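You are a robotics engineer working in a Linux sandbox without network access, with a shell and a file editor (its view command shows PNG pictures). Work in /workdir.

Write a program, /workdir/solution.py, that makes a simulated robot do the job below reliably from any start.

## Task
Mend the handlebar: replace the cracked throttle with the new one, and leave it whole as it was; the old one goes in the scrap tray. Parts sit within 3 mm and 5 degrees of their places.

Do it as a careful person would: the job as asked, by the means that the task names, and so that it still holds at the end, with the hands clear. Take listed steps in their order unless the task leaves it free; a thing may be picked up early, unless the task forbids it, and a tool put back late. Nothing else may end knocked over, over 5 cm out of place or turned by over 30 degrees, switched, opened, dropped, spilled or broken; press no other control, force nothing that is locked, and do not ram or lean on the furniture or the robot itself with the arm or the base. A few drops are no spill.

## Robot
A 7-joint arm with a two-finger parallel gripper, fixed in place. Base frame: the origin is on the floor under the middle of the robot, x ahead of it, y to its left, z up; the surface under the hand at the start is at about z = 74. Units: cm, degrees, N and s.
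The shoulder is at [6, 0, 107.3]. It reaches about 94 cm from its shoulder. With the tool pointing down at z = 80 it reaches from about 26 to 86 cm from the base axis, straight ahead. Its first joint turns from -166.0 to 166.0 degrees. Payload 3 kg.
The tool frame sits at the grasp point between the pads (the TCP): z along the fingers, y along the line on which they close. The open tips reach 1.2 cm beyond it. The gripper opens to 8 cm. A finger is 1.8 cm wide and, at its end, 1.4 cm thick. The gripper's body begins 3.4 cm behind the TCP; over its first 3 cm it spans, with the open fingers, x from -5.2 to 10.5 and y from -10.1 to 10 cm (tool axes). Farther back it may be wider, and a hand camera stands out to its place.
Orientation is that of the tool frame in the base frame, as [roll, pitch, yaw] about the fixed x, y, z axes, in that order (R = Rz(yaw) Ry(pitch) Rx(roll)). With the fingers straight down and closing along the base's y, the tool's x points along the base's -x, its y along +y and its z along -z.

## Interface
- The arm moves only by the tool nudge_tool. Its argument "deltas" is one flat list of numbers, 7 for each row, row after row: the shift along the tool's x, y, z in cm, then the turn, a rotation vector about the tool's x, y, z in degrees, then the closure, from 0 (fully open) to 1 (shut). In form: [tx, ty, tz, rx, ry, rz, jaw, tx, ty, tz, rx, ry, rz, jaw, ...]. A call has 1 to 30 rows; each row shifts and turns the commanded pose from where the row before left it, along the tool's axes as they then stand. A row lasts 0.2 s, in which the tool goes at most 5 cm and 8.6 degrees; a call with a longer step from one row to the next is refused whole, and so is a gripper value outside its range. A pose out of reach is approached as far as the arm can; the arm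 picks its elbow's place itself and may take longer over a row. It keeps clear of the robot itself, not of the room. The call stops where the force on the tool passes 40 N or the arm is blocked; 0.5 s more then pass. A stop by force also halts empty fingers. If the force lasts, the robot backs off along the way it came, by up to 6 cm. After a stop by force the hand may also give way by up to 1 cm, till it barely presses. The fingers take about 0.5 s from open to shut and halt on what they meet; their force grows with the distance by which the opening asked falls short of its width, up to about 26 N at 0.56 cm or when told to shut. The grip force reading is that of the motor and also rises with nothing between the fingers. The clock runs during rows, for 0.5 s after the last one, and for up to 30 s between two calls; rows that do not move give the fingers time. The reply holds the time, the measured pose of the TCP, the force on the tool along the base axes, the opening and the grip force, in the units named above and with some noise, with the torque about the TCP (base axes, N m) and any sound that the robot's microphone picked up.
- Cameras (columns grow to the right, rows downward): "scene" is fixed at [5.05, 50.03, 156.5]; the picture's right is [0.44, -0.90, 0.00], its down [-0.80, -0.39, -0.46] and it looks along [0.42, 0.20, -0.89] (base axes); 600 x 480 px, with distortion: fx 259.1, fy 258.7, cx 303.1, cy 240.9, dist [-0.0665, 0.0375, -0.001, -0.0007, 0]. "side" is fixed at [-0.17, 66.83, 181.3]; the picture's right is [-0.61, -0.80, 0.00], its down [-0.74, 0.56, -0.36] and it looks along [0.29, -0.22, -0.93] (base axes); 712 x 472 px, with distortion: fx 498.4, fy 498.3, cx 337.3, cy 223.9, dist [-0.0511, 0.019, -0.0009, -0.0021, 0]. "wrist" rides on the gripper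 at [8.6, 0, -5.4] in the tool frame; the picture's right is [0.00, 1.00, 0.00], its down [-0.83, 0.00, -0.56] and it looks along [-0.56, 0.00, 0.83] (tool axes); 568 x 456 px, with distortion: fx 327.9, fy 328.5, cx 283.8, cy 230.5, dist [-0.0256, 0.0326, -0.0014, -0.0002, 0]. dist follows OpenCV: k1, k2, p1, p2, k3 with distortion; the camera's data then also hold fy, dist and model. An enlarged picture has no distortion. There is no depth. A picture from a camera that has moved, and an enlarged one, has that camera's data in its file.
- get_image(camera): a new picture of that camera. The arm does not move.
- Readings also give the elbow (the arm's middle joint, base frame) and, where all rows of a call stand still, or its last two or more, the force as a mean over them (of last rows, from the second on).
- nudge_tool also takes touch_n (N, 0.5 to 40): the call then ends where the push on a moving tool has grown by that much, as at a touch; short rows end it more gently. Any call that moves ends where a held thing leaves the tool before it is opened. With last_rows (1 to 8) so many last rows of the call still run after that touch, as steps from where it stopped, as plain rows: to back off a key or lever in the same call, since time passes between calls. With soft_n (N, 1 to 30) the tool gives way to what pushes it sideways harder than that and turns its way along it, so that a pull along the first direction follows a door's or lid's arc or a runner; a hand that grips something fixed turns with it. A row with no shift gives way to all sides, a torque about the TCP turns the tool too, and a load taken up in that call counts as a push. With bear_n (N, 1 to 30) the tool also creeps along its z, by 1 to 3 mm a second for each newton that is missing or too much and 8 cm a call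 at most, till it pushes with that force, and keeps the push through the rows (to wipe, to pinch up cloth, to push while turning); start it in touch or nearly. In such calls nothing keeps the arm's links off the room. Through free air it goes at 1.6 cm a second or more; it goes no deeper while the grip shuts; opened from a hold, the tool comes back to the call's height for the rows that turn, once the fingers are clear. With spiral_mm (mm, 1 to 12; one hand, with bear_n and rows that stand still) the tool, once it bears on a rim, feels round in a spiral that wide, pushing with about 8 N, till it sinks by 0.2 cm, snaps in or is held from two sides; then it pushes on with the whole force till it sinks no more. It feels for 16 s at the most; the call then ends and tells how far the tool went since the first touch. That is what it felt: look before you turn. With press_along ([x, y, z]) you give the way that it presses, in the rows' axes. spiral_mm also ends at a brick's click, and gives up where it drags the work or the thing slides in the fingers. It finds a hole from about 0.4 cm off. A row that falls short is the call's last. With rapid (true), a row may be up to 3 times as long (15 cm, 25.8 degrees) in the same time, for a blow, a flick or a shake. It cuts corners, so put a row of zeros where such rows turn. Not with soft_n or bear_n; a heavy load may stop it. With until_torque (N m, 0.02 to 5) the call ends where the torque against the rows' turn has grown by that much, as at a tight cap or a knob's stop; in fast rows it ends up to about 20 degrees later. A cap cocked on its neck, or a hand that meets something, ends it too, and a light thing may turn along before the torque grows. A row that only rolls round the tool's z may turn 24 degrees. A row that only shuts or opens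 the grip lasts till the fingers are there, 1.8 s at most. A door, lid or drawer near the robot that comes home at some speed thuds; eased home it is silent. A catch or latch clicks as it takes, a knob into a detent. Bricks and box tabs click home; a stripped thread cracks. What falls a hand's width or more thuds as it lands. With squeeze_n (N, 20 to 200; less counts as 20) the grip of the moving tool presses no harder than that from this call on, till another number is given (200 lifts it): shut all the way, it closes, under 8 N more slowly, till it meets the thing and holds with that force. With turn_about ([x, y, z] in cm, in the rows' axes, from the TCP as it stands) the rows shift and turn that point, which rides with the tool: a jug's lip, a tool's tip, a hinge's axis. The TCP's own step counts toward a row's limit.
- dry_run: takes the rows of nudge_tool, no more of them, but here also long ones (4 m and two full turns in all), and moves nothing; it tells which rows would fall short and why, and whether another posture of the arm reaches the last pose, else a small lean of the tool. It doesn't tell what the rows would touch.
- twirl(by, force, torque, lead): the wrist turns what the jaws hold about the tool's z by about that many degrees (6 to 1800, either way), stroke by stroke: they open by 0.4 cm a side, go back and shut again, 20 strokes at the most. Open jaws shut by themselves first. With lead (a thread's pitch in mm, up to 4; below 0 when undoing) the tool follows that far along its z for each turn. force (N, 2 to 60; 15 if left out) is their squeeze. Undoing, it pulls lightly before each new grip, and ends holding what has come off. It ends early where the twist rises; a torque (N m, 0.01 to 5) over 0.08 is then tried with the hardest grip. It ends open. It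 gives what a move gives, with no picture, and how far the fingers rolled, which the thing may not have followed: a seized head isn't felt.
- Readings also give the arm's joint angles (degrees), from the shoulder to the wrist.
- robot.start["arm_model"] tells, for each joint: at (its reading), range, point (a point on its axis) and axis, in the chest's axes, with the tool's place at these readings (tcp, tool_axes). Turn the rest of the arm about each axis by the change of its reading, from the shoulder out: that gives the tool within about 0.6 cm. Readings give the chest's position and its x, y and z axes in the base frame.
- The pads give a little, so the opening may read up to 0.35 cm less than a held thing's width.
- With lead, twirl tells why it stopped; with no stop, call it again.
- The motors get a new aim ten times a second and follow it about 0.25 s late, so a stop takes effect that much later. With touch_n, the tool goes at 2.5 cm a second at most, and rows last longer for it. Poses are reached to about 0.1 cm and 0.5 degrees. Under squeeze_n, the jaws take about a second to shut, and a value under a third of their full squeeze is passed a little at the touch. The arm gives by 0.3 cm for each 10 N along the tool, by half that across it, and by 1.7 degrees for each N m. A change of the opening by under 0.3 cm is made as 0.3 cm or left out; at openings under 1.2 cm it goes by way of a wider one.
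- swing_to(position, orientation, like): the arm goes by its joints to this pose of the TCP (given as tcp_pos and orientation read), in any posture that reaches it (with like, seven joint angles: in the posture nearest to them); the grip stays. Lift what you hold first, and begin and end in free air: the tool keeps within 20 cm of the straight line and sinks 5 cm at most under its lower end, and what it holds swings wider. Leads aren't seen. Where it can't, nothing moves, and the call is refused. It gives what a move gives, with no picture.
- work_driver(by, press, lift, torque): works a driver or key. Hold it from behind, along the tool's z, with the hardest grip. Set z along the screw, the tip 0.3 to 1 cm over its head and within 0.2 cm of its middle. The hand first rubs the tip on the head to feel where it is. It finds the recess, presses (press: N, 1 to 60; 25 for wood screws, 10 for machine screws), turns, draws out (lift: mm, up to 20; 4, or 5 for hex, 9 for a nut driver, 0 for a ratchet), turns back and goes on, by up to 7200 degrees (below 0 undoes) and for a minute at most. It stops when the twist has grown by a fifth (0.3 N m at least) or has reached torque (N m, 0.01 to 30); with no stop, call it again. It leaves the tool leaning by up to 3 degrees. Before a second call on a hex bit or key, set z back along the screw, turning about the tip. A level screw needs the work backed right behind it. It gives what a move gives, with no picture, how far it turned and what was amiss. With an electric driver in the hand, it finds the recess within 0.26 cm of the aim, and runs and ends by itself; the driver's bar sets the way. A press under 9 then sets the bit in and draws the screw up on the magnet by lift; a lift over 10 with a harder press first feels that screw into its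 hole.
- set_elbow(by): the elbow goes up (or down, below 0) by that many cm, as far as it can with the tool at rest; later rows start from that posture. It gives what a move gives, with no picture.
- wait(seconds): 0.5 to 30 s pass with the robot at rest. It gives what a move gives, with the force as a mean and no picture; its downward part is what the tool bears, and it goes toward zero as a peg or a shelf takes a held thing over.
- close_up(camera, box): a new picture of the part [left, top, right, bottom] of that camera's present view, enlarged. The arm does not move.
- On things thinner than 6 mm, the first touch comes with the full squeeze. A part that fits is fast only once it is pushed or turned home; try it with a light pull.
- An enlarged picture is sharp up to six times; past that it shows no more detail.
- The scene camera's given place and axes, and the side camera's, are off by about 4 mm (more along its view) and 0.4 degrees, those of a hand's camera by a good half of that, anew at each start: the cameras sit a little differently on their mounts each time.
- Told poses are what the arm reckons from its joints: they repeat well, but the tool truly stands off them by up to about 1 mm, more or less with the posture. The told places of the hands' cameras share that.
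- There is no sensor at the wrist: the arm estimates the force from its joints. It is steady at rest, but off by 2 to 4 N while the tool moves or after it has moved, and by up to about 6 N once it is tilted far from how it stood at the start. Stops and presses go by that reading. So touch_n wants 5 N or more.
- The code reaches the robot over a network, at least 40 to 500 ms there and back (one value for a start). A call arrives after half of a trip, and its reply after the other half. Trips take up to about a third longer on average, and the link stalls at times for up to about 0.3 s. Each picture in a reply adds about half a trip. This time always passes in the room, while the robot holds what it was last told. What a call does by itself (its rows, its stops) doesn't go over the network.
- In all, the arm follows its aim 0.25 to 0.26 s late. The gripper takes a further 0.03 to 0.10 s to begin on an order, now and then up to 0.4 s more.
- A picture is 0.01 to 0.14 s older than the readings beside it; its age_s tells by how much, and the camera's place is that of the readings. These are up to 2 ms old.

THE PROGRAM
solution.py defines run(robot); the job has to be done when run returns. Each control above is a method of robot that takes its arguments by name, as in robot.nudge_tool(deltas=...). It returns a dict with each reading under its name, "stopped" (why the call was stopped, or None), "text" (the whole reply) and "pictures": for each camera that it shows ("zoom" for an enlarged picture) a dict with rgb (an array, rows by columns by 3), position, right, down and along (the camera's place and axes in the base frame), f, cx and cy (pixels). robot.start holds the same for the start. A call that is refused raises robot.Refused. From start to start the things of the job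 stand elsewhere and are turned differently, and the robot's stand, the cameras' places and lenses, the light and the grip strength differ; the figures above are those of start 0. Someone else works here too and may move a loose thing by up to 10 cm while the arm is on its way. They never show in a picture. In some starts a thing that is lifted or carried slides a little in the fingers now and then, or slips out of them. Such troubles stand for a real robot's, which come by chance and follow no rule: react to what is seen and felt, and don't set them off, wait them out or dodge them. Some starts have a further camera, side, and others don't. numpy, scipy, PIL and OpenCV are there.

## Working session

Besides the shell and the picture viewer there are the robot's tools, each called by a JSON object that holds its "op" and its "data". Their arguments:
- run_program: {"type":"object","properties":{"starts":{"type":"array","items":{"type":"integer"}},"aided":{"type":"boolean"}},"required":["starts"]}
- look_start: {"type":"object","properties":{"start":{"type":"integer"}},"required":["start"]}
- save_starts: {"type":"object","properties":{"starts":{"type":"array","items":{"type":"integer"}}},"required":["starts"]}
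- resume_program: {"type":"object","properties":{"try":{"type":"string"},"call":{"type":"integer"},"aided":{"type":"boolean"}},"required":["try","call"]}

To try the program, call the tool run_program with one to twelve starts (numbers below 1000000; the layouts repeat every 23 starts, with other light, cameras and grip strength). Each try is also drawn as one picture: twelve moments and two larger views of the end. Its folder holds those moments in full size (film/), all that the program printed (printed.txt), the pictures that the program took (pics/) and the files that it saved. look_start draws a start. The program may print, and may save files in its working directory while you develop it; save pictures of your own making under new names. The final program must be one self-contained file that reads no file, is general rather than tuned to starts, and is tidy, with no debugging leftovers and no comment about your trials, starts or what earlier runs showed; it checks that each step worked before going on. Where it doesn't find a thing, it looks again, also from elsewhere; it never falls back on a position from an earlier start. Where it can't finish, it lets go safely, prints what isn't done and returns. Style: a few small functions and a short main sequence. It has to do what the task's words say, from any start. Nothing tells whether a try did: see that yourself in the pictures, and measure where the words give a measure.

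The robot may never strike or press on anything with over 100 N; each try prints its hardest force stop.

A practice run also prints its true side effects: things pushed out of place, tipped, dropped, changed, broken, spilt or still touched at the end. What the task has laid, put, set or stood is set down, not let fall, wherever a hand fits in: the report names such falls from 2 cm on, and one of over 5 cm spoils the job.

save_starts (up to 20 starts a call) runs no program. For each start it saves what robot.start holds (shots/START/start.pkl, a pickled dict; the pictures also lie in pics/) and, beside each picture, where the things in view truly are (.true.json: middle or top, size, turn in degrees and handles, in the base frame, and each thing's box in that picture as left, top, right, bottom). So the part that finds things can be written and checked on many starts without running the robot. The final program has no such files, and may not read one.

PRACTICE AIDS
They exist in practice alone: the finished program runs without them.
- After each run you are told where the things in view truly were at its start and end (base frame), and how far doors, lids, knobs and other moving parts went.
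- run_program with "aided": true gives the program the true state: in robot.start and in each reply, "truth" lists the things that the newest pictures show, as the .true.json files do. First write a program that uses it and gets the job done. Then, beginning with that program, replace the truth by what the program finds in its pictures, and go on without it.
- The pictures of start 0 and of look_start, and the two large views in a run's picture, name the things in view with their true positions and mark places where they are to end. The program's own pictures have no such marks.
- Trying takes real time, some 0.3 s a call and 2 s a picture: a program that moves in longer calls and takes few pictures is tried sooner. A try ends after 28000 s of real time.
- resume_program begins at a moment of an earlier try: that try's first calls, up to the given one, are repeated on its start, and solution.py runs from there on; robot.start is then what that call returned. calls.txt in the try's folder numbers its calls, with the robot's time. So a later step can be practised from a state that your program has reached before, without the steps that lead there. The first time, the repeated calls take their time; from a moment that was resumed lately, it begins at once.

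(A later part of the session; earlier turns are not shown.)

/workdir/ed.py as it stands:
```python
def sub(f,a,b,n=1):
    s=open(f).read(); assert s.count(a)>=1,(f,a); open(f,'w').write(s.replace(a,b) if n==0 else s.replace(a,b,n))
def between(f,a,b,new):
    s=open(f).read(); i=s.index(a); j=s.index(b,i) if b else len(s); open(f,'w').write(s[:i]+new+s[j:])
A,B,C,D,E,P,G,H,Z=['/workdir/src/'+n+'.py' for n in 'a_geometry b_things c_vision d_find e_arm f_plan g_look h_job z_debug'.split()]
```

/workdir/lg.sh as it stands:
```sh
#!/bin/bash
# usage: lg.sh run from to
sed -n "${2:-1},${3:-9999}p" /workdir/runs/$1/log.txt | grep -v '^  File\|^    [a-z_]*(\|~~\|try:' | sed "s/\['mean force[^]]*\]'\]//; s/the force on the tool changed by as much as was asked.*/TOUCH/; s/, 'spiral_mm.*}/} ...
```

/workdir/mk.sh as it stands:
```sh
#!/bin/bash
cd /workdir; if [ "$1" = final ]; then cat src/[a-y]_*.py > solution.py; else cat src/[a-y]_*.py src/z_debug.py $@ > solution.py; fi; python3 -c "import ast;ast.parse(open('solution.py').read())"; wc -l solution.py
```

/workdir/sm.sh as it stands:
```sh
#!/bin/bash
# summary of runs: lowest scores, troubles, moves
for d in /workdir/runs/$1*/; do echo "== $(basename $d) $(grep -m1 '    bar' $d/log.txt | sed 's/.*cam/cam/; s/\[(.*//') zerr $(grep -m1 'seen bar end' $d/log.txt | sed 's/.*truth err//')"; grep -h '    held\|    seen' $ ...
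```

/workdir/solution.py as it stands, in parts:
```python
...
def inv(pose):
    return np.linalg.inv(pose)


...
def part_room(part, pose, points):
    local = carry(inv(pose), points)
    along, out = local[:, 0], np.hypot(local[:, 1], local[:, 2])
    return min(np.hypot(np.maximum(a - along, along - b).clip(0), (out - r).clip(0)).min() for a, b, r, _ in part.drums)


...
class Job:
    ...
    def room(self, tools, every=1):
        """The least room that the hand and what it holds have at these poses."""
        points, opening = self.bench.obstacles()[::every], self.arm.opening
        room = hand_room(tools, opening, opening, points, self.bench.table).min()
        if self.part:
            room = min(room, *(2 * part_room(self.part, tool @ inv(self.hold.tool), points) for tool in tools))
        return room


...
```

{"op": "run_program", "data": {"starts": [54,83,53,62,31,15,45,33,36,50,2,9], "aided": true}}

```text
start 54: the program ran to its end; ended at 501 s after 195 calls; force stops 0; side effects: none; picture: runs/047_start54/film.png
truly, at the start (base frame, cm): new throttle middle [37.9, 35.7, 77.3], turned -40.0 degrees; spacer collar middle [57.1, 44.2, 84.5], turned 45.0 degrees; half grip middle [59.9, 41.3, 84.5], turned 135.0 degrees; bar end cap middle [62.5, 38.8, 84.5], turned 135.0 degrees; cracked throttle middle [54.3, 46.9, 84.5], turned -45.0 degrees; scrap tray top [47.9, 49.6, 74.4], turned -48.0 degrees; parts rest middle [46.6, 28.5, 75.0], turned -40.0 degrees; scrap tray middle [47.9, 49.6, 75.5], turned -48.0 degrees
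truly, at the end (base frame, cm): new throttle middle [54.3, 47.0, 84.5], turned -135.0 degrees; spacer collar middle [57.1, 44.2, 84.5], turned 45.0 degrees; half grip middle [59.9, 41.3, 84.5], turned 45.0 degrees; bar end cap middle [62.5, 38.8, 84.5], turned -135.0 degrees; cracked throttle middle [51.4, 48.6, 76.5], turned 152.0 degrees; scrap tray top [47.9, 49.6, 74.4], turned -48.0 degrees; scrap tray middle [47.9, 49.6, 75.5], turned -48.0 degrees; parts rest middle [46.5, 28.3, 75.0], turned -40.0 degrees; leaflet middle [79.8, 60.5, 87.3], turned -48.0 degrees
Going over it again: stopped in row 17: the held thing left the tool; the commanded pose is now the measured one
Going over it again: the cracked throttle is not where it was

start 83: the program ran to its end; ended at 399 s after 183 calls; force stops 0; side effects: none; picture: runs/047_start83/film.png
truly, at the start (base frame, cm): new throttle middle [18.1, 46.4, 77.3], turned -8.0 degrees; spacer collar middle [29.2, 56.6, 84.5], turned 90.0 degrees; half grip middle [33.2, 56.6, 84.5], turned 180.0 degrees; bar end cap middle [36.7, 56.6, 84.5], turned 180.0 degrees; cracked throttle middle [25.2, 56.6, 84.5], turned 0.0 degrees; scrap tray top [23.9, 60.2, 74.4], turned -25.0 degrees; parts rest middle [29.3, 44.8, 75.0], turned -8.0 degrees; scrap tray middle [23.9, 60.2, 75.5], turned -25.0 degrees
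truly, at the end (base frame, cm): new throttle middle [25.2, 56.6, 84.5], turned -87.0 degrees; spacer collar middle [29.1, 56.6, 84.5], turned 90.0 degrees; half grip middle [33.2, 56.6, 84.5], turned 90.0 degrees; bar end cap middle [36.7, 56.6, 84.5], turned 90.0 degrees; cracked throttle middle [24.8, 61.7, 76.5], turned -45.0 degrees; scrap tray top [23.9, 60.2, 74.4], turned -25.0 degrees; scrap tray middle [23.9, 60.2, 75.5], turned -25.0 degrees; parts rest middle [29.4, 45.0, 75.0], turned -7.0 degrees; leaflet middle [24.7, 83.9, 87.3], turned 8.0 degrees

start 53: the program ran to its end; ended at 586 s after 243 calls; force stops 0; side effects: none; picture: runs/047_start53/film.png
truly, at the start (base frame, cm): new throttle middle [46.9, 44.9, 77.3], turned -46.0 degrees; spacer collar middle [57.1, 44.2, 84.5], turned 45.0 degrees; half grip middle [59.9, 41.3, 84.5], turned 135.0 degrees; bar end cap middle [62.5, 38.8, 84.5], turned 135.0 degrees; cracked throttle middle [54.3, 46.9, 84.5], turned -45.0 degrees; scrap tray top [29.8, 49.6, 74.4], turned -45.0 degrees; scrap tray middle [29.8, 49.6, 75.5], turned -45.0 degrees
truly, at the end (base frame, cm): new throttle middle [54.3, 47.0, 84.5], turned -135.0 degrees; spacer collar middle [57.1, 44.2, 84.5], turned 45.0 degrees; half grip middle [59.9, 41.4, 84.5], turned -135.0 degrees; bar end cap middle [62.5, 38.8, 84.5], turned 45.0 degrees; cracked throttle middle [29.0, 49.7, 76.5], turned -52.0 degrees; scrap tray top [29.8, 49.6, 74.4], turned -45.0 degrees; scrap tray middle [29.8, 49.6, 75.5], turned -45.0 degrees; parts rest middle [54.8, 36.9, 75.0], turned -46.0 degrees
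Going over it again: stopped in row 8: the held thing left the tool; the commanded pose is now the measured one
Going over it again: stopped in row 16: the held thing left the tool; the commanded pose is now the measured one
Going over it again: stopped in row 6: the held thing left the tool; the commanded pose is now the measured one

start 62: the program ran to its end; ended at 550 s after 236 calls; force stops 0; side effects: none; picture: runs/047_start62/film.png
truly, at the start (base frame, cm): new throttle middle [62.4, 8.2, 77.3], turned -81.0 degrees; spacer collar middle [66.6, 5.9, 84.5], turned 0.0 degrees; half grip middle [66.6, 1.8, 84.5], turned 90.0 degrees; bar end cap middle [66.6, -1.7, 84.5], turned 90.0 degrees; cracked throttle middle [66.6, 9.8, 84.5], turned -90.0 degrees; scrap tray top [51.1, 29.0, 74.4], turned -90.0 degrees; scrap tray middle [51.1, 29.0, 75.5], turned -90.0 degrees
truly, at the end (base frame, cm): new throttle middle [66.6, 9.8, 84.5], turned 180.0 degrees; spacer collar middle [66.6, 5.9, 84.5], turned 0.0 degrees; half grip middle [66.6, 1.9, 84.5], turned 0.0 degrees; bar end cap middle [66.6, -1.7, 84.5], turned 0.0 degrees; cracked throttle middle [50.5, 29.2, 76.5], turned -42.0 degrees; scrap tray top [51.1, 29.0, 74.4], turned -90.0 degrees; scrap tray middle [51.1, 29.0, 75.5], turned -90.0 degrees; parts rest middle [64.3, -2.9, 75.0], turned -80.0 degrees
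Going over it again: stopped in row 12: the held thing left the tool; the commanded pose is now the measured one
Going over it again: the new throttle is not seen in the fingers
Going over it again: stopped in row 1: the held thing left the tool; the commanded pose is now the measured one

start 31: the program ran to its end; ended at 548 s after 225 calls; force stops 0; side effects: none; picture: runs/047_start31/film.png
truly, at the start (base frame, cm): new throttle middle [37.9, 35.7, 77.3], turned -40.0 degrees; spacer collar middle [57.1, 44.2, 84.5], turned 45.0 degrees; half grip middle [59.9, 41.3, 84.5], turned 135.0 degrees; bar end cap middle [62.5, 38.8, 84.5], turned 135.0 degrees; cracked throttle middle [54.3, 46.9, 84.5], turned -45.0 degrees; scrap tray top [47.9, 49.6, 74.4], turned -48.0 degrees; parts rest middle [46.6, 28.5, 75.0], turned -40.0 degrees; scrap tray middle [47.9, 49.6, 75.5], turned -48.0 degrees
truly, at the end (base frame, cm): new throttle middle [54.3, 46.9, 84.5], turned 45.0 degrees; spacer collar middle [57.1, 44.2, 84.5], turned 45.0 degrees; half grip middle [59.9, 41.4, 84.5], turned 45.0 degrees; bar end cap middle [62.5, 38.8, 84.5], turned 45.0 degrees; cracked throttle middle [51.0, 48.8, 76.5], turned 179.0 degrees; scrap tray top [47.9, 49.6, 74.4], turned -48.0 degrees; scrap tray middle [47.9, 49.6, 75.5], turned -48.0 degrees; parts rest middle [48.5, 28.5, 75.0], turned -42.0 degrees; leaflet middle [79.8, 60.5, 87.3], turned -48.0 degrees
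Going over it again: the cracked throttle is not where it was
Going over it again: the new throttle is not seen in the fingers

start 15: the program ran to its end; ended at 426 s after 200 calls; force stops 0; side effects: none; picture: runs/047_start15/film.png
truly, at the start (base frame, cm): new throttle middle [35.5, 37.8, 77.3], turned -36.0 degrees; spacer collar middle [50.0, 44.2, 84.5], turned 45.0 degrees; half grip middle [52.9, 41.3, 84.5], turned 135.0 degrees; bar end cap middle [55.4, 38.8, 84.5], turned 135.0 degrees; cracked throttle middle [47.2, 46.9, 84.5], turned -45.0 degrees; scrap tray top [22.7, 49.6, 74.4], turned -45.0 degrees; scrap tray middle [22.7, 49.6, 75.5], turned -45.0 degrees
truly, at the end (base frame, cm): new throttle middle [47.2, 47.0, 84.5], turned -135.0 degrees; spacer collar middle [50.0, 44.2, 84.5], turned -135.0 degrees; half grip middle [52.8, 41.3, 84.5], turned 45.0 degrees; bar end cap middle [55.4, 38.8, 84.5], turned -135.0 degrees; cracked throttle middle [22.8, 49.2, 76.5], turned 74.0 degrees; scrap tray top [22.7, 49.6, 74.4], turned -45.0 degrees; scrap tray middle [22.7, 49.6, 75.5], turned -45.0 degrees; parts rest middle [44.6, 31.0, 75.0], turned -36.0 degrees
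Going over it again: stopped in row 5: the held thing left the tool; the commanded pose is now the measured one

start 45: the program ran to its end; ended at 469 s after 187 calls; force stops 0; side effects: none; picture: runs/047_start45/film.png
truly, at the start (base frame, cm): new throttle middle [69.0, -9.0, 77.3], turned -105.0 degrees; spacer collar middle [76.6, -9.1, 84.5], turned 0.0 degrees; half grip middle [76.6, -13.1, 84.5], turned 90.0 degrees; bar end cap middle [76.6, -16.7, 84.5], turned 90.0 degrees; cracked throttle middle [76.6, -5.2, 84.5], turned -90.0 degrees; scrap tray top [61.1, 14.0, 74.4], turned -90.0 degrees; scrap tray middle [61.1, 14.0, 75.5], turned -90.0 degrees
truly, at the end (base frame, cm): new throttle middle [76.6, -5.2, 84.5], turned -180.0 degrees; spacer collar middle [76.6, -9.1, 84.5], turned 0.0 degrees; half grip middle [76.6, -13.1, 84.5], turned -180.0 degrees; bar end cap middle [76.6, -16.7, 84.5], turned 180.0 degrees; cracked throttle middle [60.9, 13.5, 76.5], turned 111.0 degrees; scrap tray top [61.1, 14.0, 74.4], turned -90.0 degrees; scrap tray middle [61.1, 14.0, 75.5], turned -90.0 degrees; parts rest middle [65.9, -19.9, 75.0], turned -105.0 degrees

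start 33: the program ran to its end; ended at 380 s after 183 calls; force stops 0; side effects: none; picture: runs/047_start33/film.png
truly, at the start (base frame, cm): new throttle middle [49.8, 39.7, 77.3], turned -28.0 degrees; spacer collar middle [60.6, 40.6, 84.5], turned 45.0 degrees; half grip middle [63.5, 37.8, 84.5], turned 135.0 degrees; bar end cap middle [66.0, 35.3, 84.5], turned 135.0 degrees; cracked throttle middle [57.9, 43.4, 84.5], turned -45.0 degrees; scrap tray top [33.3, 46.0, 74.4], turned -45.0 degrees; scrap tray middle [33.3, 46.0, 75.5], turned -45.0 degrees
truly, at the end (base frame, cm): new throttle middle [57.8, 43.4, 84.5], turned -135.0 degrees; spacer collar middle [60.6, 40.7, 84.5], turned -135.0 degrees; half grip middle [63.5, 37.8, 84.5], turned -135.0 degrees; bar end cap middle [66.0, 35.3, 84.5], turned 45.0 degrees; cracked throttle middle [33.0, 45.5, 76.5], turned 50.0 degrees; scrap tray top [33.3, 46.0, 74.4], turned -45.0 degrees; scrap tray middle [33.3, 46.0, 75.5], turned -45.0 degrees; parts rest middle [60.0, 34.5, 75.0], turned -27.0 degrees

start 36: the program ran to its end; ended at 420 s after 206 calls; force stops 0; side effects: none; picture: runs/047_start36/film.png
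truly, at the start (base frame, cm): new throttle middle [38.5, 41.3, 77.3], turned -25.0 degrees; spacer collar middle [50.0, 44.2, 84.5], turned 45.0 degrees; half grip middle [52.9, 41.3, 84.5], turned 135.0 degrees; bar end cap middle [55.4, 38.8, 84.5], turned 135.0 degrees; cracked throttle middle [47.2, 46.9, 84.5], turned -45.0 degrees; scrap tray top [22.7, 49.6, 74.4], turned -45.0 degrees
truly, at the end (base frame, cm): new throttle middle [47.2, 47.0, 84.5], turned 44.0 degrees; spacer collar middle [50.0, 44.2, 84.5], turned 45.0 degrees; half grip middle [52.8, 41.3, 84.5], turned -135.0 degrees; bar end cap middle [55.4, 38.8, 84.5], turned -135.0 degrees; cracked throttle middle [22.6, 49.1, 76.5], turned 62.0 degrees; scrap tray top [22.7, 49.6, 74.4], turned -45.0 degrees; scrap tray middle [22.7, 49.6, 75.5], turned -45.0 degrees; parts rest middle [48.8, 36.4, 75.0], turned -25.0 degrees
Going over it again: stopped in row 5: the held thing left the tool; the commanded pose is now the measured one

start 50: the program ran to its end; ended at 464 s after 185 calls; force stops 0; side effects: none; picture: runs/047_start50/film.png
truly, at the start (base frame, cm): new throttle middle [51.5, -41.4, 77.3], turned -122.0 degrees; spacer collar middle [54.8, -53.6, 84.5], turned -45.0 degrees; half grip middle [51.9, -56.4, 84.5], turned 45.0 degrees; bar end cap middle [49.4, -58.9, 84.5], turned 45.0 degrees; cracked throttle middle [57.5, -50.8, 84.5], turned -135.0 degrees; scrap tray top [60.2, -26.2, 74.4], turned -135.0 degrees; scrap tray middle [60.2, -26.2, 75.5], turned -135.0 degrees
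truly, at the end (base frame, cm): new throttle middle [57.6, -50.8, 84.5], turned -45.0 degrees; spacer collar middle [54.8, -53.5, 84.5], turned 135.0 degrees; half grip middle [51.9, -56.4, 84.5], turned 135.0 degrees; bar end cap middle [49.4, -58.9, 84.5], turned -45.0 degrees; cracked throttle middle [59.7, -26.2, 76.5], turned 97.0 degrees; scrap tray top [60.2, -26.2, 74.4], turned -135.0 degrees; scrap tray middle [60.2, -26.2, 75.5], turned -135.0 degrees; parts rest middle [45.6, -51.0, 75.0], turned -122.0 degrees

start 2: the program ran to its end; ended at 413 s after 176 calls; force stops 0; side effects: none; picture: runs/047_start2/film.png
truly, at the start (base frame, cm): new throttle middle [45.9, 16.9, 77.3], turned -65.0 degrees; spacer collar middle [53.6, 26.5, 84.5], turned 45.0 degrees; half grip middle [56.4, 23.6, 84.5], turned 135.0 degrees; bar end cap middle [58.9, 21.1, 84.5], turned 135.0 degrees; cracked throttle middle [50.8, 29.3, 84.5], turned -45.0 degrees; scrap tray top [52.7, 32.7, 74.4], turned 101.0 degrees
truly, at the end (base frame, cm): new throttle middle [50.8, 29.3, 84.5], turned 45.0 degrees; spacer collar middle [53.5, 26.5, 84.5], turned -135.0 degrees; half grip middle [56.4, 23.7, 84.5], turned 45.0 degrees; bar end cap middle [58.9, 21.1, 84.5], turned 45.0 degrees; cracked throttle middle [52.7, 32.7, 76.5], turned -154.0 degrees; scrap tray top [52.7, 32.7, 74.4], turned 101.0 degrees; scrap tray middle [52.7, 32.7, 75.5], turned 101.0 degrees; parts rest middle [50.8, 6.7, 75.0], turned -65.0 degrees; leaflet middle [77.7, 46.0, 87.3], turned -45.0 degrees

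start 9: the program ran to its end; ended at 431 s after 197 calls; force stops 0; side effects: none; picture: runs/047_start9/film.png
truly, at the start (base frame, cm): new throttle middle [37.3, 17.5, 77.3], turned -41.0 degrees; spacer collar middle [53.6, 26.5, 84.5], turned 45.0 degrees; half grip middle [56.4, 23.6, 84.5], turned 135.0 degrees; bar end cap middle [58.9, 21.1, 84.5], turned 135.0 degrees; cracked throttle middle [50.8, 29.3, 84.5], turned -45.0 degrees; scrap tray top [53.6, 31.8, 74.4], turned 155.0 degrees
truly, at the end (base frame, cm): new throttle middle [50.8, 29.3, 84.5], turned 45.0 degrees; spacer collar middle [53.5, 26.5, 84.5], turned -135.0 degrees; half grip middle [56.4, 23.7, 84.5], turned -136.0 degrees; bar end cap middle [58.9, 21.1, 84.5], turned -135.0 degrees; cracked throttle middle [53.5, 31.8, 76.5], turned -178.0 degrees; scrap tray top [53.6, 31.8, 74.4], turned 155.0 degrees; scrap tray middle [53.6, 31.8, 75.5], turned 155.0 degrees; parts rest middle [45.8, 10.0, 75.0], turned -41.0 degrees; leaflet middle [73.5, 45.5, 87.3], turned -47.0 degrees
Going over it again: stopped in row 13: the held thing left the tool; the commanded pose is now the measured one
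```

```bash
cd /workdir && ./sm.sh 047 | cut -c1-190 | grep -v "left the tool"; for s in 31 62; do n=$(grep -n 'TROUBLE the new throttle is not seen' runs/047_start$s/log.txt | cut -d: -f1); ./lg.sh 047_start$s $((n-16)) $((n+14)) 150; echo -----; done
```

```text
== 047_start15 cam [0.02 0.2  0.06] [-0.01 -0.12  0.06]  zerr  [-0.04  0.03  0.01]
0.76 seen half grip ;0.78 seen cracked throttle ;0.79 seen half grip ;
      MOVED half grip between 140 141  [ 7.67 -1.23 -8.93] [ 7.96 -2.79 -8.93] -125.0 55.0 90
== 047_start2 cam [ 0.09 -0.11  0.71] [0.05 0.27 0.13]  zerr  [-0.14  0.07  0.02]
0.67 seen cracked throttle ;0.68 held cracked throttle in tool ;0.70 seen half grip ;
== 047_start31 cam [ 0.2  -0.1   0.17] [0.06 0.12 0.04]  zerr  [-0.04 -0.03 -0.03]
0.21 seen cracked throttle ;0.55 held new throttle in tool ;0.77 seen half grip ;
TROUBLE the cracked throttle is not where it was
      MOVED spacer collar between 107 108  [  0.49 -18.13  -6.96] [  1.84 -17.07  -6.96] 54.0 48.0 90
      MOVED half grip between 107 108  [  5.51 -17.63  -7.27] [  6.86 -16.85  -7.27] -130.0 48.0 90
      MOVED bar end cap between 107 108  [ 11.03 -17.2   -7.17] [ 12.37 -16.56  -7.17] 145.0 144.0 94
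      MOVED parts rest between 107 108  [ -3.68 -18.49  -9.46] [ -2.34 -17.28  -9.46] -40.0 -42.0 0
TROUBLE the new throttle is not seen in the fingers
== 047_start33 cam [ 0.16 -0.02 -0.22] [0.14 0.14 0.06]  zerr  [-0.08 -0.04 -0.08]
0.74 seen half grip ;0.78 seen new throttle ;0.79 seen cracked throttle ;
== 047_start36 cam [ 0.1  -0.01 -0.46] [ 0.11 -0.02  0.  ]  zerr  [-0.06 -0.08  0.01]
0.74 seen half grip ;0.78 seen new throttle ;0.82 seen cracked throttle ;
== 047_start45 cam [ 0.11  0.12 -0.2 ] [0.04 0.14 0.06]  zerr  [-0.05  0.01  0.13]
0.79 seen half grip ;0.81 seen new throttle ;0.82 seen half grip ;
== 047_start50 cam [ 0.28 -0.08 -0.67] [-0.14  0.03 -0.01]  zerr  [-0.09  0.06  0.07]
0.70 seen cracked throttle ;0.73 seen half grip ;0.79 seen new throttle ;
== 047_start53 cam [0.07 0.01 0.22] [0.16 0.   0.01]  zerr  [-0.07 -0.02  0.02]
0.29 seen cracked throttle ;0.59 seen cracked throttle ;0.65 seen cracked throttle ;
== 047_start54 cam [ 0.19  0.11 -0.36] [0.02 0.15 0.05]  zerr  [-0.06 -0.08  0.05]
0.27 seen cracked throttle ;0.75 held half grip in tool ;0.75 seen half grip ;
TROUBLE the cracked throttle is not where it was
== 047_start62 cam [-0.1  -0.02 -0.32] [-0.02  0.09  0.02]  zerr  [-0.07  0.06  0.04]
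0.12 held new throttle in tool ;0.75 held bar end cap in tool ;0.75 seen half grip ;
TROUBLE the new throttle is not seen in the fingers
== 047_start83 cam [ 0.05 -0.23 -0.33] [0.04 0.05 0.11]  zerr  [ 0.09 -0.03 -0.03]
0.70 seen cracked throttle ;0.77 seen new throttle ;0.83 held cracked throttle in tool ;
== 047_start9 cam [0.07 0.2  0.15] [0.13 0.23 0.13]  zerr  [-0.3   0.01 -0.06]
0.70 seen cracked throttle ;0.76 seen cracked throttle ;0.77 held cracked throttle in tool ;
  #102 234s tcp [-14.41 -19.52   0.45] err [-0.02  0.01  0.  ] F [-0.  3.  0.] op 5.1 0.2 {'by': 30} ['out of reach, approached as far as the arm can:
check_part new throttle
    seen new throttle [-14.95 -19.5   -7.11] ax[1.   0.09 0.  ] score 1.00 truth err [-0.03  0.05  0.04]
  #104 236s tcp [-14.32 -19.46  -2.02] err [ 0.04 -0.01 -0.01] F [0. 2. 1.] op 5.1 0.0  
  #105 239s tcp [-14.3  -19.47  -6.81] err [ 0.06 -0.02  0.  ] F [-0.  1.  1.] op 5.1 0.0 {'touch_n': 8} 
  #106 240s tcp [-14.29 -19.46  -6.81] err [ 0.06 -0.02  0.  ] F [-0.  2.  1.] op 3.4 25.0  
  #107 242s tcp [-14.31 -19.46  -3.96] err [ 0.05 -0.01  0.05] F [0. 1. 0.] op 3.4 24.9  
      MOVED spacer collar between 107 108  [  0.49 -18.13  -6.96] [  1.84 -17.07  -6.96] 54.0 48.0 90
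      MOVED half grip between 107 108  [  5.51 -17.63  -7.27] [  6.86 -16.85  -7.27] -130.0 48.0 90
      MOVED bar end cap between 107 108  [ 11.03 -17.2   -7.17] [ 12.37 -16.56  -7.17] 145.0 144.0 94
      MOVED parts rest between 107 108  [ -3.68 -18.49  -9.46] [ -2.34 -17.28  -9.46] -40.0 -42.0 0
  #108 249s tcp [  3.06 -12.89  -2.97] err [0.   0.02 0.03] F [-1. -1.  1.] op 3.4 25.4  
  #109 255s tcp [14.3  -0.   -2.99] err [ 0.   -0.    0.03] F [-1.  0.  1.] op 3.4 25.2  
  #110 260s tcp [8.29 0.03 2.86] err [-0.02  0.03  0.06] F [0. 1. 0.] op 3.4 25.0  
check_hold
      true in tool [-1.79  0.11  2.33] -2.0 69
TROUBLE the new throttle is not seen in the fingers
    held new throttle in tool [-0.6  0.   0.3] ax [1. 0. 0.] at [7.69 0.03 2.56] ax[1.   0.01 0.  ] score 0.55 truth err [1.19 0.12 2.03]
get_clear
  #112 262s tcp [8.26 0.   5.63] err [-0.02 -0.02 -0.03] F [-1.  1. -1.] op 3.4 25.1  
lay_down
  #113 266s tcp [ 7.96  0.04 -3.37] err [-0.05  0.04  0.13] F [0. 2. 2.] op 3.4 24.5  
  #114 269s tcp [ 8.01  0.03 -6.91] err [0.01 0.03 2.09] F [0. 0. 1.] op 3.36 24.8 {'touch_n': 6} ['stopped in row 14: TOUCH
let_go
  #115 270s tcp [ 8.02  0.04 -6.9 ] err [0.01 0.01 0.01] F [0. 0. 2.] op 5.06 0.0  
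  #116 272s tcp [ 7.97 -0.04  0.33] err [-0.03 -0.06 -0.06] F [-1.  2.  0.] op 5.06 0.2  
survey new throttle
  #117 276s tcp [-14.16 -11.85  23.97] err [-0.16  0.15 -0.03] F [-1.  2. -0.] op 5.06 0.0  
  #118 276s tcp [-14.14 -11.83  23.93] err [ 0.02  0.02 -0.04] F [-1.  1.  0.] op 5.06 0.0 {'by': 30} ['out of reach, approached as far as the arm can
  #120 279s tcp [  2.03 -16.49  22.64] err [-0.02  0.13  0.02] F [-1. -0.  1.] op 5.06 0.1  
  #122 284s tcp [ 7.06 -8.08 19.34] err [ 0.04 -0.1   0.  ] F [-2.  1.  1.] op 5.06 0.0  
-----
  #122 273s tcp [11.99 -9.14  8.09] err [ 0.05  0.04 -0.  ] F [-1. -1.  1.] op 5.05 0.1  
  #124 277s tcp [  7.48 -15.02   7.7 ] err [-0.09 -0.06  0.05] F [ 0. -0. -2.] op 5.05 0.1  
    seen new throttle [ 7.54 -9.23 -7.29] ax[ 0.01 -0.    1.  ] score 0.99 truth err [0.01 0.03 0.05]
    bar [66.66 -1.46 84.54] [ 0. -1.  0.] cam [-0.1  -0.02 -0.32] [-0.02  0.09  0.02] [('parts rest', '[  1.4   -2.24 -10.56] ax[ 0.99  0.17 -0.  ]'),
pick_up new throttle 
  #126 282s tcp [  7.5  -15.02   7.7 ] err [ 0.02 -0.   -0.  ] F [ 0. -0. -2.] op 5.05 0.0  
  #127 288s tcp [  3.87 -12.91  -1.44] err [-0.02  0.03  0.07] F [-4. -0. -0.] op 5.05 0.0  
check_part new throttle
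    seen new throttle [ 7.5  -9.24 -7.24] ax[-0.02 -0.02  1.  ] score 1.00 truth err [-0.03  0.02  0.11]
  #129 290s tcp [  5.09 -11.64  -3.28] err [ 0.    0.01 -0.09] F [-2. -1. -1.] op 5.05 0.0  
  #130 293s tcp [ 7.36 -9.44 -6.36] err [ 0.04 -0.02  0.09] F [-4. -1. -2.] op 5.05 0.1 {'touch_n': 8} 
  #131 295s tcp [ 7.35 -9.46 -6.37] err [ 0.03 -0.04  0.08] F [-4. -1. -2.] op 3.46 35.7  
  #132 297s tcp [  6.15 -10.55  -4.39] err [-0.05 -0.02  0.03] F [-2. -1. -2.] op 3.46 36.5  
  #133 301s tcp [ 13.32 -14.02  -4.07] err [ 0.05 -0.02  0.07] F [-0. -1.  0.] op 3.46 0.0  
check_hold
      true in tool [ 3.72 -0.04  3.41] 170.0 96
TROUBLE the new throttle is not seen in the fingers
    held new throttle in tool [-0.46 -0.    0.69] ax [ 0.77  0.   -0.64] at [ 12.67 -14.02  -4.58] ax[ 0.93 -0.    0.38] score 0.12 truth err [-3.15 -
get_clear
  #135 303s tcp [ 13.3  -14.02  -3.97] err [-0.63  0.01 -2.6 ] F [ 0. -2.  1.] op 0.0 25.0  ['stopped in row 1: the held thing left the tool; the comm
TROUBLE stopped in row 1: the held thing left the tool; the commanded pose is now the measured one
get_clear
let_go
  #136 304s tcp [ 13.31 -14.03  -3.98] err [ 0.01 -0.01 -0.01] F [ 0. -2.  1.] op 5.09 0.0  
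  #137 306s tcp [ 15.34 -14.05   3.05] err [0.05 0.02 0.03] F [-1. -1. -1.] op 5.09 0.0  
survey new throttle
  #138 311s tcp [-13.99 -12.05  24.01] err [ 0.01 -0.05  0.01] F [ 1. -1.  0.] op 5.09 0.1  
  #139 313s tcp [-14.03 -12.01  24.01] err [-0.04  0.04  0.  ] F [ 0. -1. -0.] op 5.09 0.0 {'by': 30} ['out of reach, approached as far as the arm can
  #141 315s tcp [  2.09 -16.55  22.64] err [0.03 0.08 0.02] F [-1. -0. -2.] op 5.09 0.0  
  #142 316s tcp [  2.04 -16.53  22.63] err [-0.05  0.02 -0.01] F [-0. -0. -1.] op 5.09 0.1 {'by': 30} ['out of reach, approached as far as the arm can
  #144 321s tcp [ 6.94 -7.95 19.35] err [-0.07  0.02  0.01] F [ 0. -2. -1.] op 5.09 0.1  
-----
```

```bash
cd /workdir && cat t13.py | head -70; cat base.py | head -30
```

```text
# offline: routes of the whole job
from t11 import *
class FakeArm:
    def __init__(s,tool): s.aim=tool; s.opening=5.; s.log=[]
    @property
    def tool(s): return s.aim
    def move(s,*way,pace=4): s.log.append([s.aim,*way]); s.aim=way[-1]
def short(b,way):
    P=[at(inv(b.bar)@p)+[0,0,10.5] for p in way]; Q=[P[0]]
    for p in P[1:]:
        if np.linalg.norm(p-Q[-1])>0.3: Q.append(p)
    return '>'.join('%.0f,%.0f,%.0f'%tuple(q) for q in Q)
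if __name__=='__main__':
  for i in map(int,sys.argv[1:]):
    b=bench_of(RUNS[i]); job=Job.__new__(Job); job.bench=b; job.part=None; job.arm=FakeArm(b.bar@shift([0,-5,12])@turn(UP,-90)@DOWN); t=time.time(); print('layout',i)
    for part,goal in STEPS:
      for _ in range(2):
        if goal.holds_at(b,part,b.places[part]): break
        h=plan_grasp(b,part,goal.spots(b,part)) or plan_grasp(b,part,the_table(b,part)); pose=b.places[part]
        job.arm.opening=h.width+1.6; travel(job,way_out(pose@h.tool)[-1]); e=short(b,job.arm.log[-1])
        job.part,job.hold=part,h; del b.places[part]; job.arm.opening=h.width
        job.arm.aim=way_off(b,part,pose,pose@h.tool)[-1] if b.on_bar(pose) else way_out(pose@h.tool)[2]
        pose=destination(job,goal); tool=pose@h.tool
        travel(job, hover(b,part,pose,tool))
        print('  ',part.name[-8:],short(b,job.arm.log[-1]),'r%.1f'%job.room(steps_along(job.arm.log[-1],1.5)),'| n_empty',e.count('>'))
        b.places[part]=pose; job.part=None; job.arm.aim=way_out(tool)[-1]
    print('   %.0fs'%(time.time()-t))
import numpy as np, cv2, pickle
from scipy.spatial.transform import Rotation as Rot
np.set_printoptions(precision=2,suppress=True,linewidth=200)
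UP=np.array([0,0,1.])
def unit(v): v=np.asarray(v,float); return v/np.linalg.norm(v)
def rot(axis,deg): return Rot.from_rotvec(unit(axis)*deg,degrees=True).as_matrix()
def pose(r): return np.array(r['tcp_pos'],float), Rot.from_euler('xyz',r['orientation'],degrees=True).as_matrix()
def frame(x,z):
    z=unit(z); x=unit(x-z*(x@z)); return np.column_stack([x,np.cross(z,x),z])
def split(p,R):
    ax=np.cross(-UP,R[:,2]); s=np.linalg.norm(ax)
    lean=ax/s*np.arctan2(s,-R[2,2]) if s>1e-9 else np.zeros(3)
    x=Rot.from_rotvec(-lean).apply(R[:,0])
    az=np.arctan2(p[1],p[0]-6); yaw=np.arctan2(x[1],x[0])
    mid=az+np.radians(225)
    return lean,mid+(yaw-mid+np.pi)%(2*np.pi)-np.pi
def join(lean,yaw): return Rot.from_rotvec(lean).as_matrix()@frame(np.array([np.cos(yaw),np.sin(yaw),0]),-UP)
class Arm:
    def __init__(s,robot):
        s.robot=robot; s.r=robot.start; s.jaw=0. if s.r['opening']>7.5 else 1.; s.p,s.R=pose(s.r)
    def rows(s,p,R,step=4.,turn=7.):
        l0,y0=split(s.p,s.R); l1,y1=split(p,R)
        n=max(1,int(np.ceil(max(np.linalg.norm(p-s.p)/step,np.degrees(np.linalg.norm(l1-l0)+abs(y1-y0))/turn))))
        out=[];Rk=s.R.copy()
        for k in range(1,n+1):
            Rn=join(l0+(l1-l0)*k/n,y0+(y1-y0)*k/n)
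            out.append([*(Rk.T@(p-s.p)/n),*Rot.from_matrix(Rk.T@Rn).as_rotvec(degrees=True),s.jaw]); Rk=Rn
        return out
    def call(s,rows,**k):
        s.r=s.robot.nudge_tool(deltas=[float(v) for r in rows for v in r],**k)
```

```bash
cd /workdir && export OMP_NUM_THREADS=1 && head -12 t11.py | cut -c1-200; ./mk.sh final; cp solution.py /tmp/sol_old.py; (python3 t13.py 0 2 5 8 9 14 16 20 > o1.txt 2>&1); python3 - <<'EOF'
from ed import *
sub(G,"room = min(room, *(2 * part_room(self.part, tool @ inv(self.hold.tool), points) for tool in tools))","room = min(room, *(part_room(self.part, tool @ inv(self.hold.tool), points) for tool in tools))")
EOF
./mk.sh final; python3 t13.py 0 2 5 8 9 14 16 20 > o2.txt 2>&1; diff <(sed 's/ r[0-9.]* |.*//' o1.txt) <(sed 's/ r[0-9.]* |.*//' o2.txt) | grep -v '^---\|^[0-9]' | cut -c1-110 | head -90
```

```text
from t10 import *
def scenario(i,part):
    b=stripped(bench_of(RUNS[i]))
    order=[NEW,COLLAR,GRIP,CAP]
    if part in order:
        for p in order[:order.index(part)]: b.places[p]=b.seat(p)
    return b
def drop(b,part,rng):
    pts=b.obstacles(but=part)
    while True:
        place=b.bar@shift([rng.uniform(-12,18),rng.uniform(-14,10),-BAR_HEIGHT])@turn(UP,rng.normal(0,30))
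        up=part in (COLLAR,CAP) and rng.random()<0.25
1292 solution.py
1292 solution.py
<     end cap 4,0,11>16,-3,6
>     end cap 4,0,11>7,0,11>7,-0,6>16,-3,6>16,-3,6
<    throttle 5,0,11>16,0,11>16,-0,9>16,-7,9>-19,-16,9>-19,-16,10>-30,-16,10
<    throttle -10,-10,7>1,-10,7>1,-10,6>1,-12,6>16,-16,6>16,-16,6
<    throttle 17,-16,5>23,-16,5>23,-16,7>23,-0,7>8,-0,7>8,0,13
>    throttle 5,0,11>5,-0,9>5,-16,9>-30,-16,9>-30,-16,10
>    throttle -10,-10,7>-7,-10,7>16,-16,6
>    throttle 17,-16,5>8,0,13
<     end cap 4,0,11>10,0,11>10,-0,6>10,-9,6>19,-21,6>19,-21,6
>     end cap 4,0,11>7,0,11>7,-0,6>7,-9,6>19,-21,6>19,-21,6
<    throttle 7,0,11>7,-0,6>7,7,6>-9,7,6>-9,7,10>-12,7,10
>    throttle 7,0,11>7,-0,6>7,7,6>-12,7,6>-12,7,10
<     end cap 4,0,11>10,0,11>10,0,6>10,-8,6>10,-20,6>10,-20,7
>     end cap 4,0,11>7,0,11>7,0,6>7,-8,6>10,-20,6>10,-20,7
<    throttle 5,0,11>16,0,11>16,0,9>16,-2,9>-1,-5,9>-1,-5,10>-12,-5,10
>    throttle 5,0,11>8,-0,11>8,0,9>8,-5,9>-12,-5,9>-12,-5,10
<     end cap 4,-0,11>10,-0,11>10,-0,6>10,-7,6>12,-17,6>12,-17,7
>     end cap 4,-0,11>7,-0,11>7,-0,6>7,-7,6>12,-17,6>12,-17,7
<    r collar 3,-0,11>6,-0,11>6,-0,9>6,-7,9>1,-18,9>1,-18,7
<    throttle 7,-0,11>10,-0,11>10,-0,9>10,-5,9>-7,-5,9>-7,-5,11>-13,-5,11
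<    throttle -14,-20,6>-11,-20,6>-11,-20,7>14,-8,8>14,-0,8>14,0,13>8,0,13
<    r collar 1,-18,7>1,-18,9>6,-7,9>6,-0,9>6,0,13
>    r collar 3,-0,11>9,-0,11>9,-0,8>9,-7,8>1,-18,8>1,-18,7
>    throttle 7,-0,11>7,-0,9>7,-5,9>-13,-5,9>-13,-5,11
>    throttle -14,-20,6>-11,-20,6>-11,-20,9>11,-8,9>11,-0,9>11,0,13>8,0,13
>    r collar 1,-18,7>1,-18,8>9,-7,8>9,-0,8>9,0,13>6,0,13
<    12s
>    13s
<     end cap 4,0,11>10,0,11>10,0,6>14,-10,6>14,-16,6>14,-16,6
>     end cap 4,0,11>7,0,11>7,0,6>14,-10,6>14,-16,6>14,-16,6
<    throttle -12,-18,6>-6,-18,6>-6,-18,8>14,-7,7>14,0,7>14,-0,13>8,-0,13
>    throttle -12,-18,6>-6,-18,6>-6,-18,9>11,-7,9>11,0,9>11,-0,13>8,-0,13
<    11s
>    12s
<     end cap 4,0,11>10,0,11>10,0,6>8,-8,6>8,-14,6>8,-14,6
<    alf grip 5,-0,11>8,-0,11>8,0,7>8,-5,7>2,-13,7>2,-13,6
<    r collar 3,-0,11>6,0,11>6,0,9>6,-13,9>-3,-13,9>-3,-13,6
<    throttle 5,-0,11>8,-0,11>8,-0,11>8,2,11>-2,6,12>-2,6,10>-13,6,10
<    throttle -18,-10,7>12,-2,11>12,-2,6
>     end cap 4,0,11>7,0,11>7,0,6>8,-8,6>8,-14,6>8,-14,6
>    alf grip 5,-0,11>8,-0,11>8,0,6>2,-13,6
>    r collar 3,-0,11>14,-0,11>14,0,7>14,-5,7>-3,-13,8>-3,-13,6
>    throttle 5,-0,11>11,-0,11>11,0,9>11,6,9>-2,6,9>-2,6,10>-13,6,10
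>    throttle -18,-10,7>-18,-10,9>12,-5,9>12,-2,9>12,-2,6
<    r collar -3,-13,6>-3,-13,9>12,-5,9>12,0,9>12,-0,13>6,-0,13
<    alf grip 2,-13,6>2,-13,7>8,-5,7>8,0,7>8,-0,13
>    r collar -3,-13,6>-3,-13,9>6,-5,9>6,0,9>6,-0,13
>    alf grip 2,-13,6>8,0,6>8,-0,13
<    12s
>    13s
<    throttle -9,-6,7>2,-6,7>2,-6,6>12,-14,6>12,-14,6
>    throttle -9,-6,7>12,-14,6
<    9s
>    10s
<     end cap 4,-0,11>10,-0,11>10,-0,6>22,-11,6>22,-11,6
>     end cap 4,-0,11>7,-0,11>7,-0,6>22,-11,6>22,-11,6
<    throttle 5,-0,11>8,-0,11>8,-0,9>8,-7,9>-31,-16,9>-31,-16,10
<    throttle -5,-12,6>6,-12,6>6,-7,6>8,-0,6>8,-0,13
>    throttle 5,-0,11>5,-0,9>5,-7,9>-31,-16,9>-31,-16,10
>    throttle -5,-12,6>-5,-12,9>8,-5,9>8,-0,9>8,-0,13
<    7s
>    8s
```

```bash
cd /workdir && python3 - <<'EOF'
from ed import *
sub(G,"room = min(room, *(part_room(self.part, tool @ inv(self.hold.tool), points) for tool in tools))","room = min(room, *(2 * part_room(self.part, tool @ inv(self.hold.tool), points) for tool in tools))")
EOF
./mk.sh final; cmp solution.py /tmp/sol_old.py && cp solution.py final_b.py && rm -rf src_v5 && cp -r src src_v5; diff final_a.py final_b.py | head -90
```

```text
1292 solution.py
10a11
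> from contextlib import suppress
24a26,29
> class OutOfReach(Trouble):
>     """The arm has stopped short of where it was sent."""
> 
> 
150,151c155,156
<     drums are (from, to, radius, chamfer), and the first is the one to grip, at one
<     of the spots. seat is the part's place, counted from the bar's end.
---
>     drums are (from, to, radius, chamfer), and the first is the one to grip. spots tells
>     where it may be gripped, and at what cost. seat is its place, counted from the bar's end.
161,163c166,168
< CAP = Part("bar end cap", "black", 0.2, [0.85, 0.3], [(-0.17, 1.4, 1.68, 0.1), (-1.4, -0.17, 0.78, 0.06)])
< GRIP = Part("half grip", "brown", -3.35, [0, 2], [(-3.3, 3.3, 1.59, 0.06)])
< COLLAR = Part("spacer collar", "red", -7.4, [0.35], [(-0.7, 0.7, 1.78, 0.06)])
---
> CAP = Part("bar end cap", "black", 0.2, {0.85: 0, 0.3: 0.5}, [(-0.17, 1.4, 1.68, 0.1), (-1.4, -0.17, 0.78, 0.06)])
> GRIP = Part("half grip", "brown", -3.35, {0: 0, 2: 7}, [(-3.3, 3.3, 1.59, 0.06)])
> COLLAR = Part("spacer collar", "red", -7.4, {0.35: 0}, [(-0.7, 0.7, 1.78, 0.06)])
165,166c170,171
< OLD = Part("cracked throttle", "grey", -11.3, [0.6, 2], THROTTLE)
< NEW = Part("new throttle", "black", -11.3, [0.6, 2], THROTTLE)
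---
> OLD = Part("cracked throttle", "grey", -11.3, {0.6: 0, 2: 0.5}, THROTTLE)
> NEW = Part("new throttle", "black", -11.3, {0.6: 0, 2: 0.5}, THROTTLE)
557c562
<             raise Trouble("the arm fell short of its goal")
---
>             raise OutOfReach("the arm fell short of its goal")
567a573,578
>     def raise_elbow(self):
>         """The elbow creeps sideways as the hand turns to and fro. Set it upright before the shoulder winds up."""
>         if 25 < abs(self.reading["joint angles"][2]) < 90:
>             with suppress(self.robot.Refused):
>                 self.reading = self.robot.set_elbow(by=30)
> 
685,686c696,697
<                    part.width, k / 2 + yaw / 90 + 6 * (shy - 0.3))
<               for k, spot in enumerate(part.spots) for pitch, shy in slants for yaw in (0, 180)]
---
>                    part.width, cost + yaw / 90 + 6 * (shy - 0.3))
>               for spot, cost in part.spots.items() for pitch, shy in slants for yaw in (0, 180)]
881c892,894
<             travel(job, pose)
---
>             with suppress(OutOfReach):
>                 travel(job, pose)
>             job.arm.raise_elbow()
1072a1086
>     arm.raise_elbow()
1210c1224,1226
<         return arm.move(*way_out(arm.aim), pace=1.5)
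---
>         with suppress(OutOfReach):
>             arm.move(*way_out(arm.aim), pace=1.5)
>         return
```

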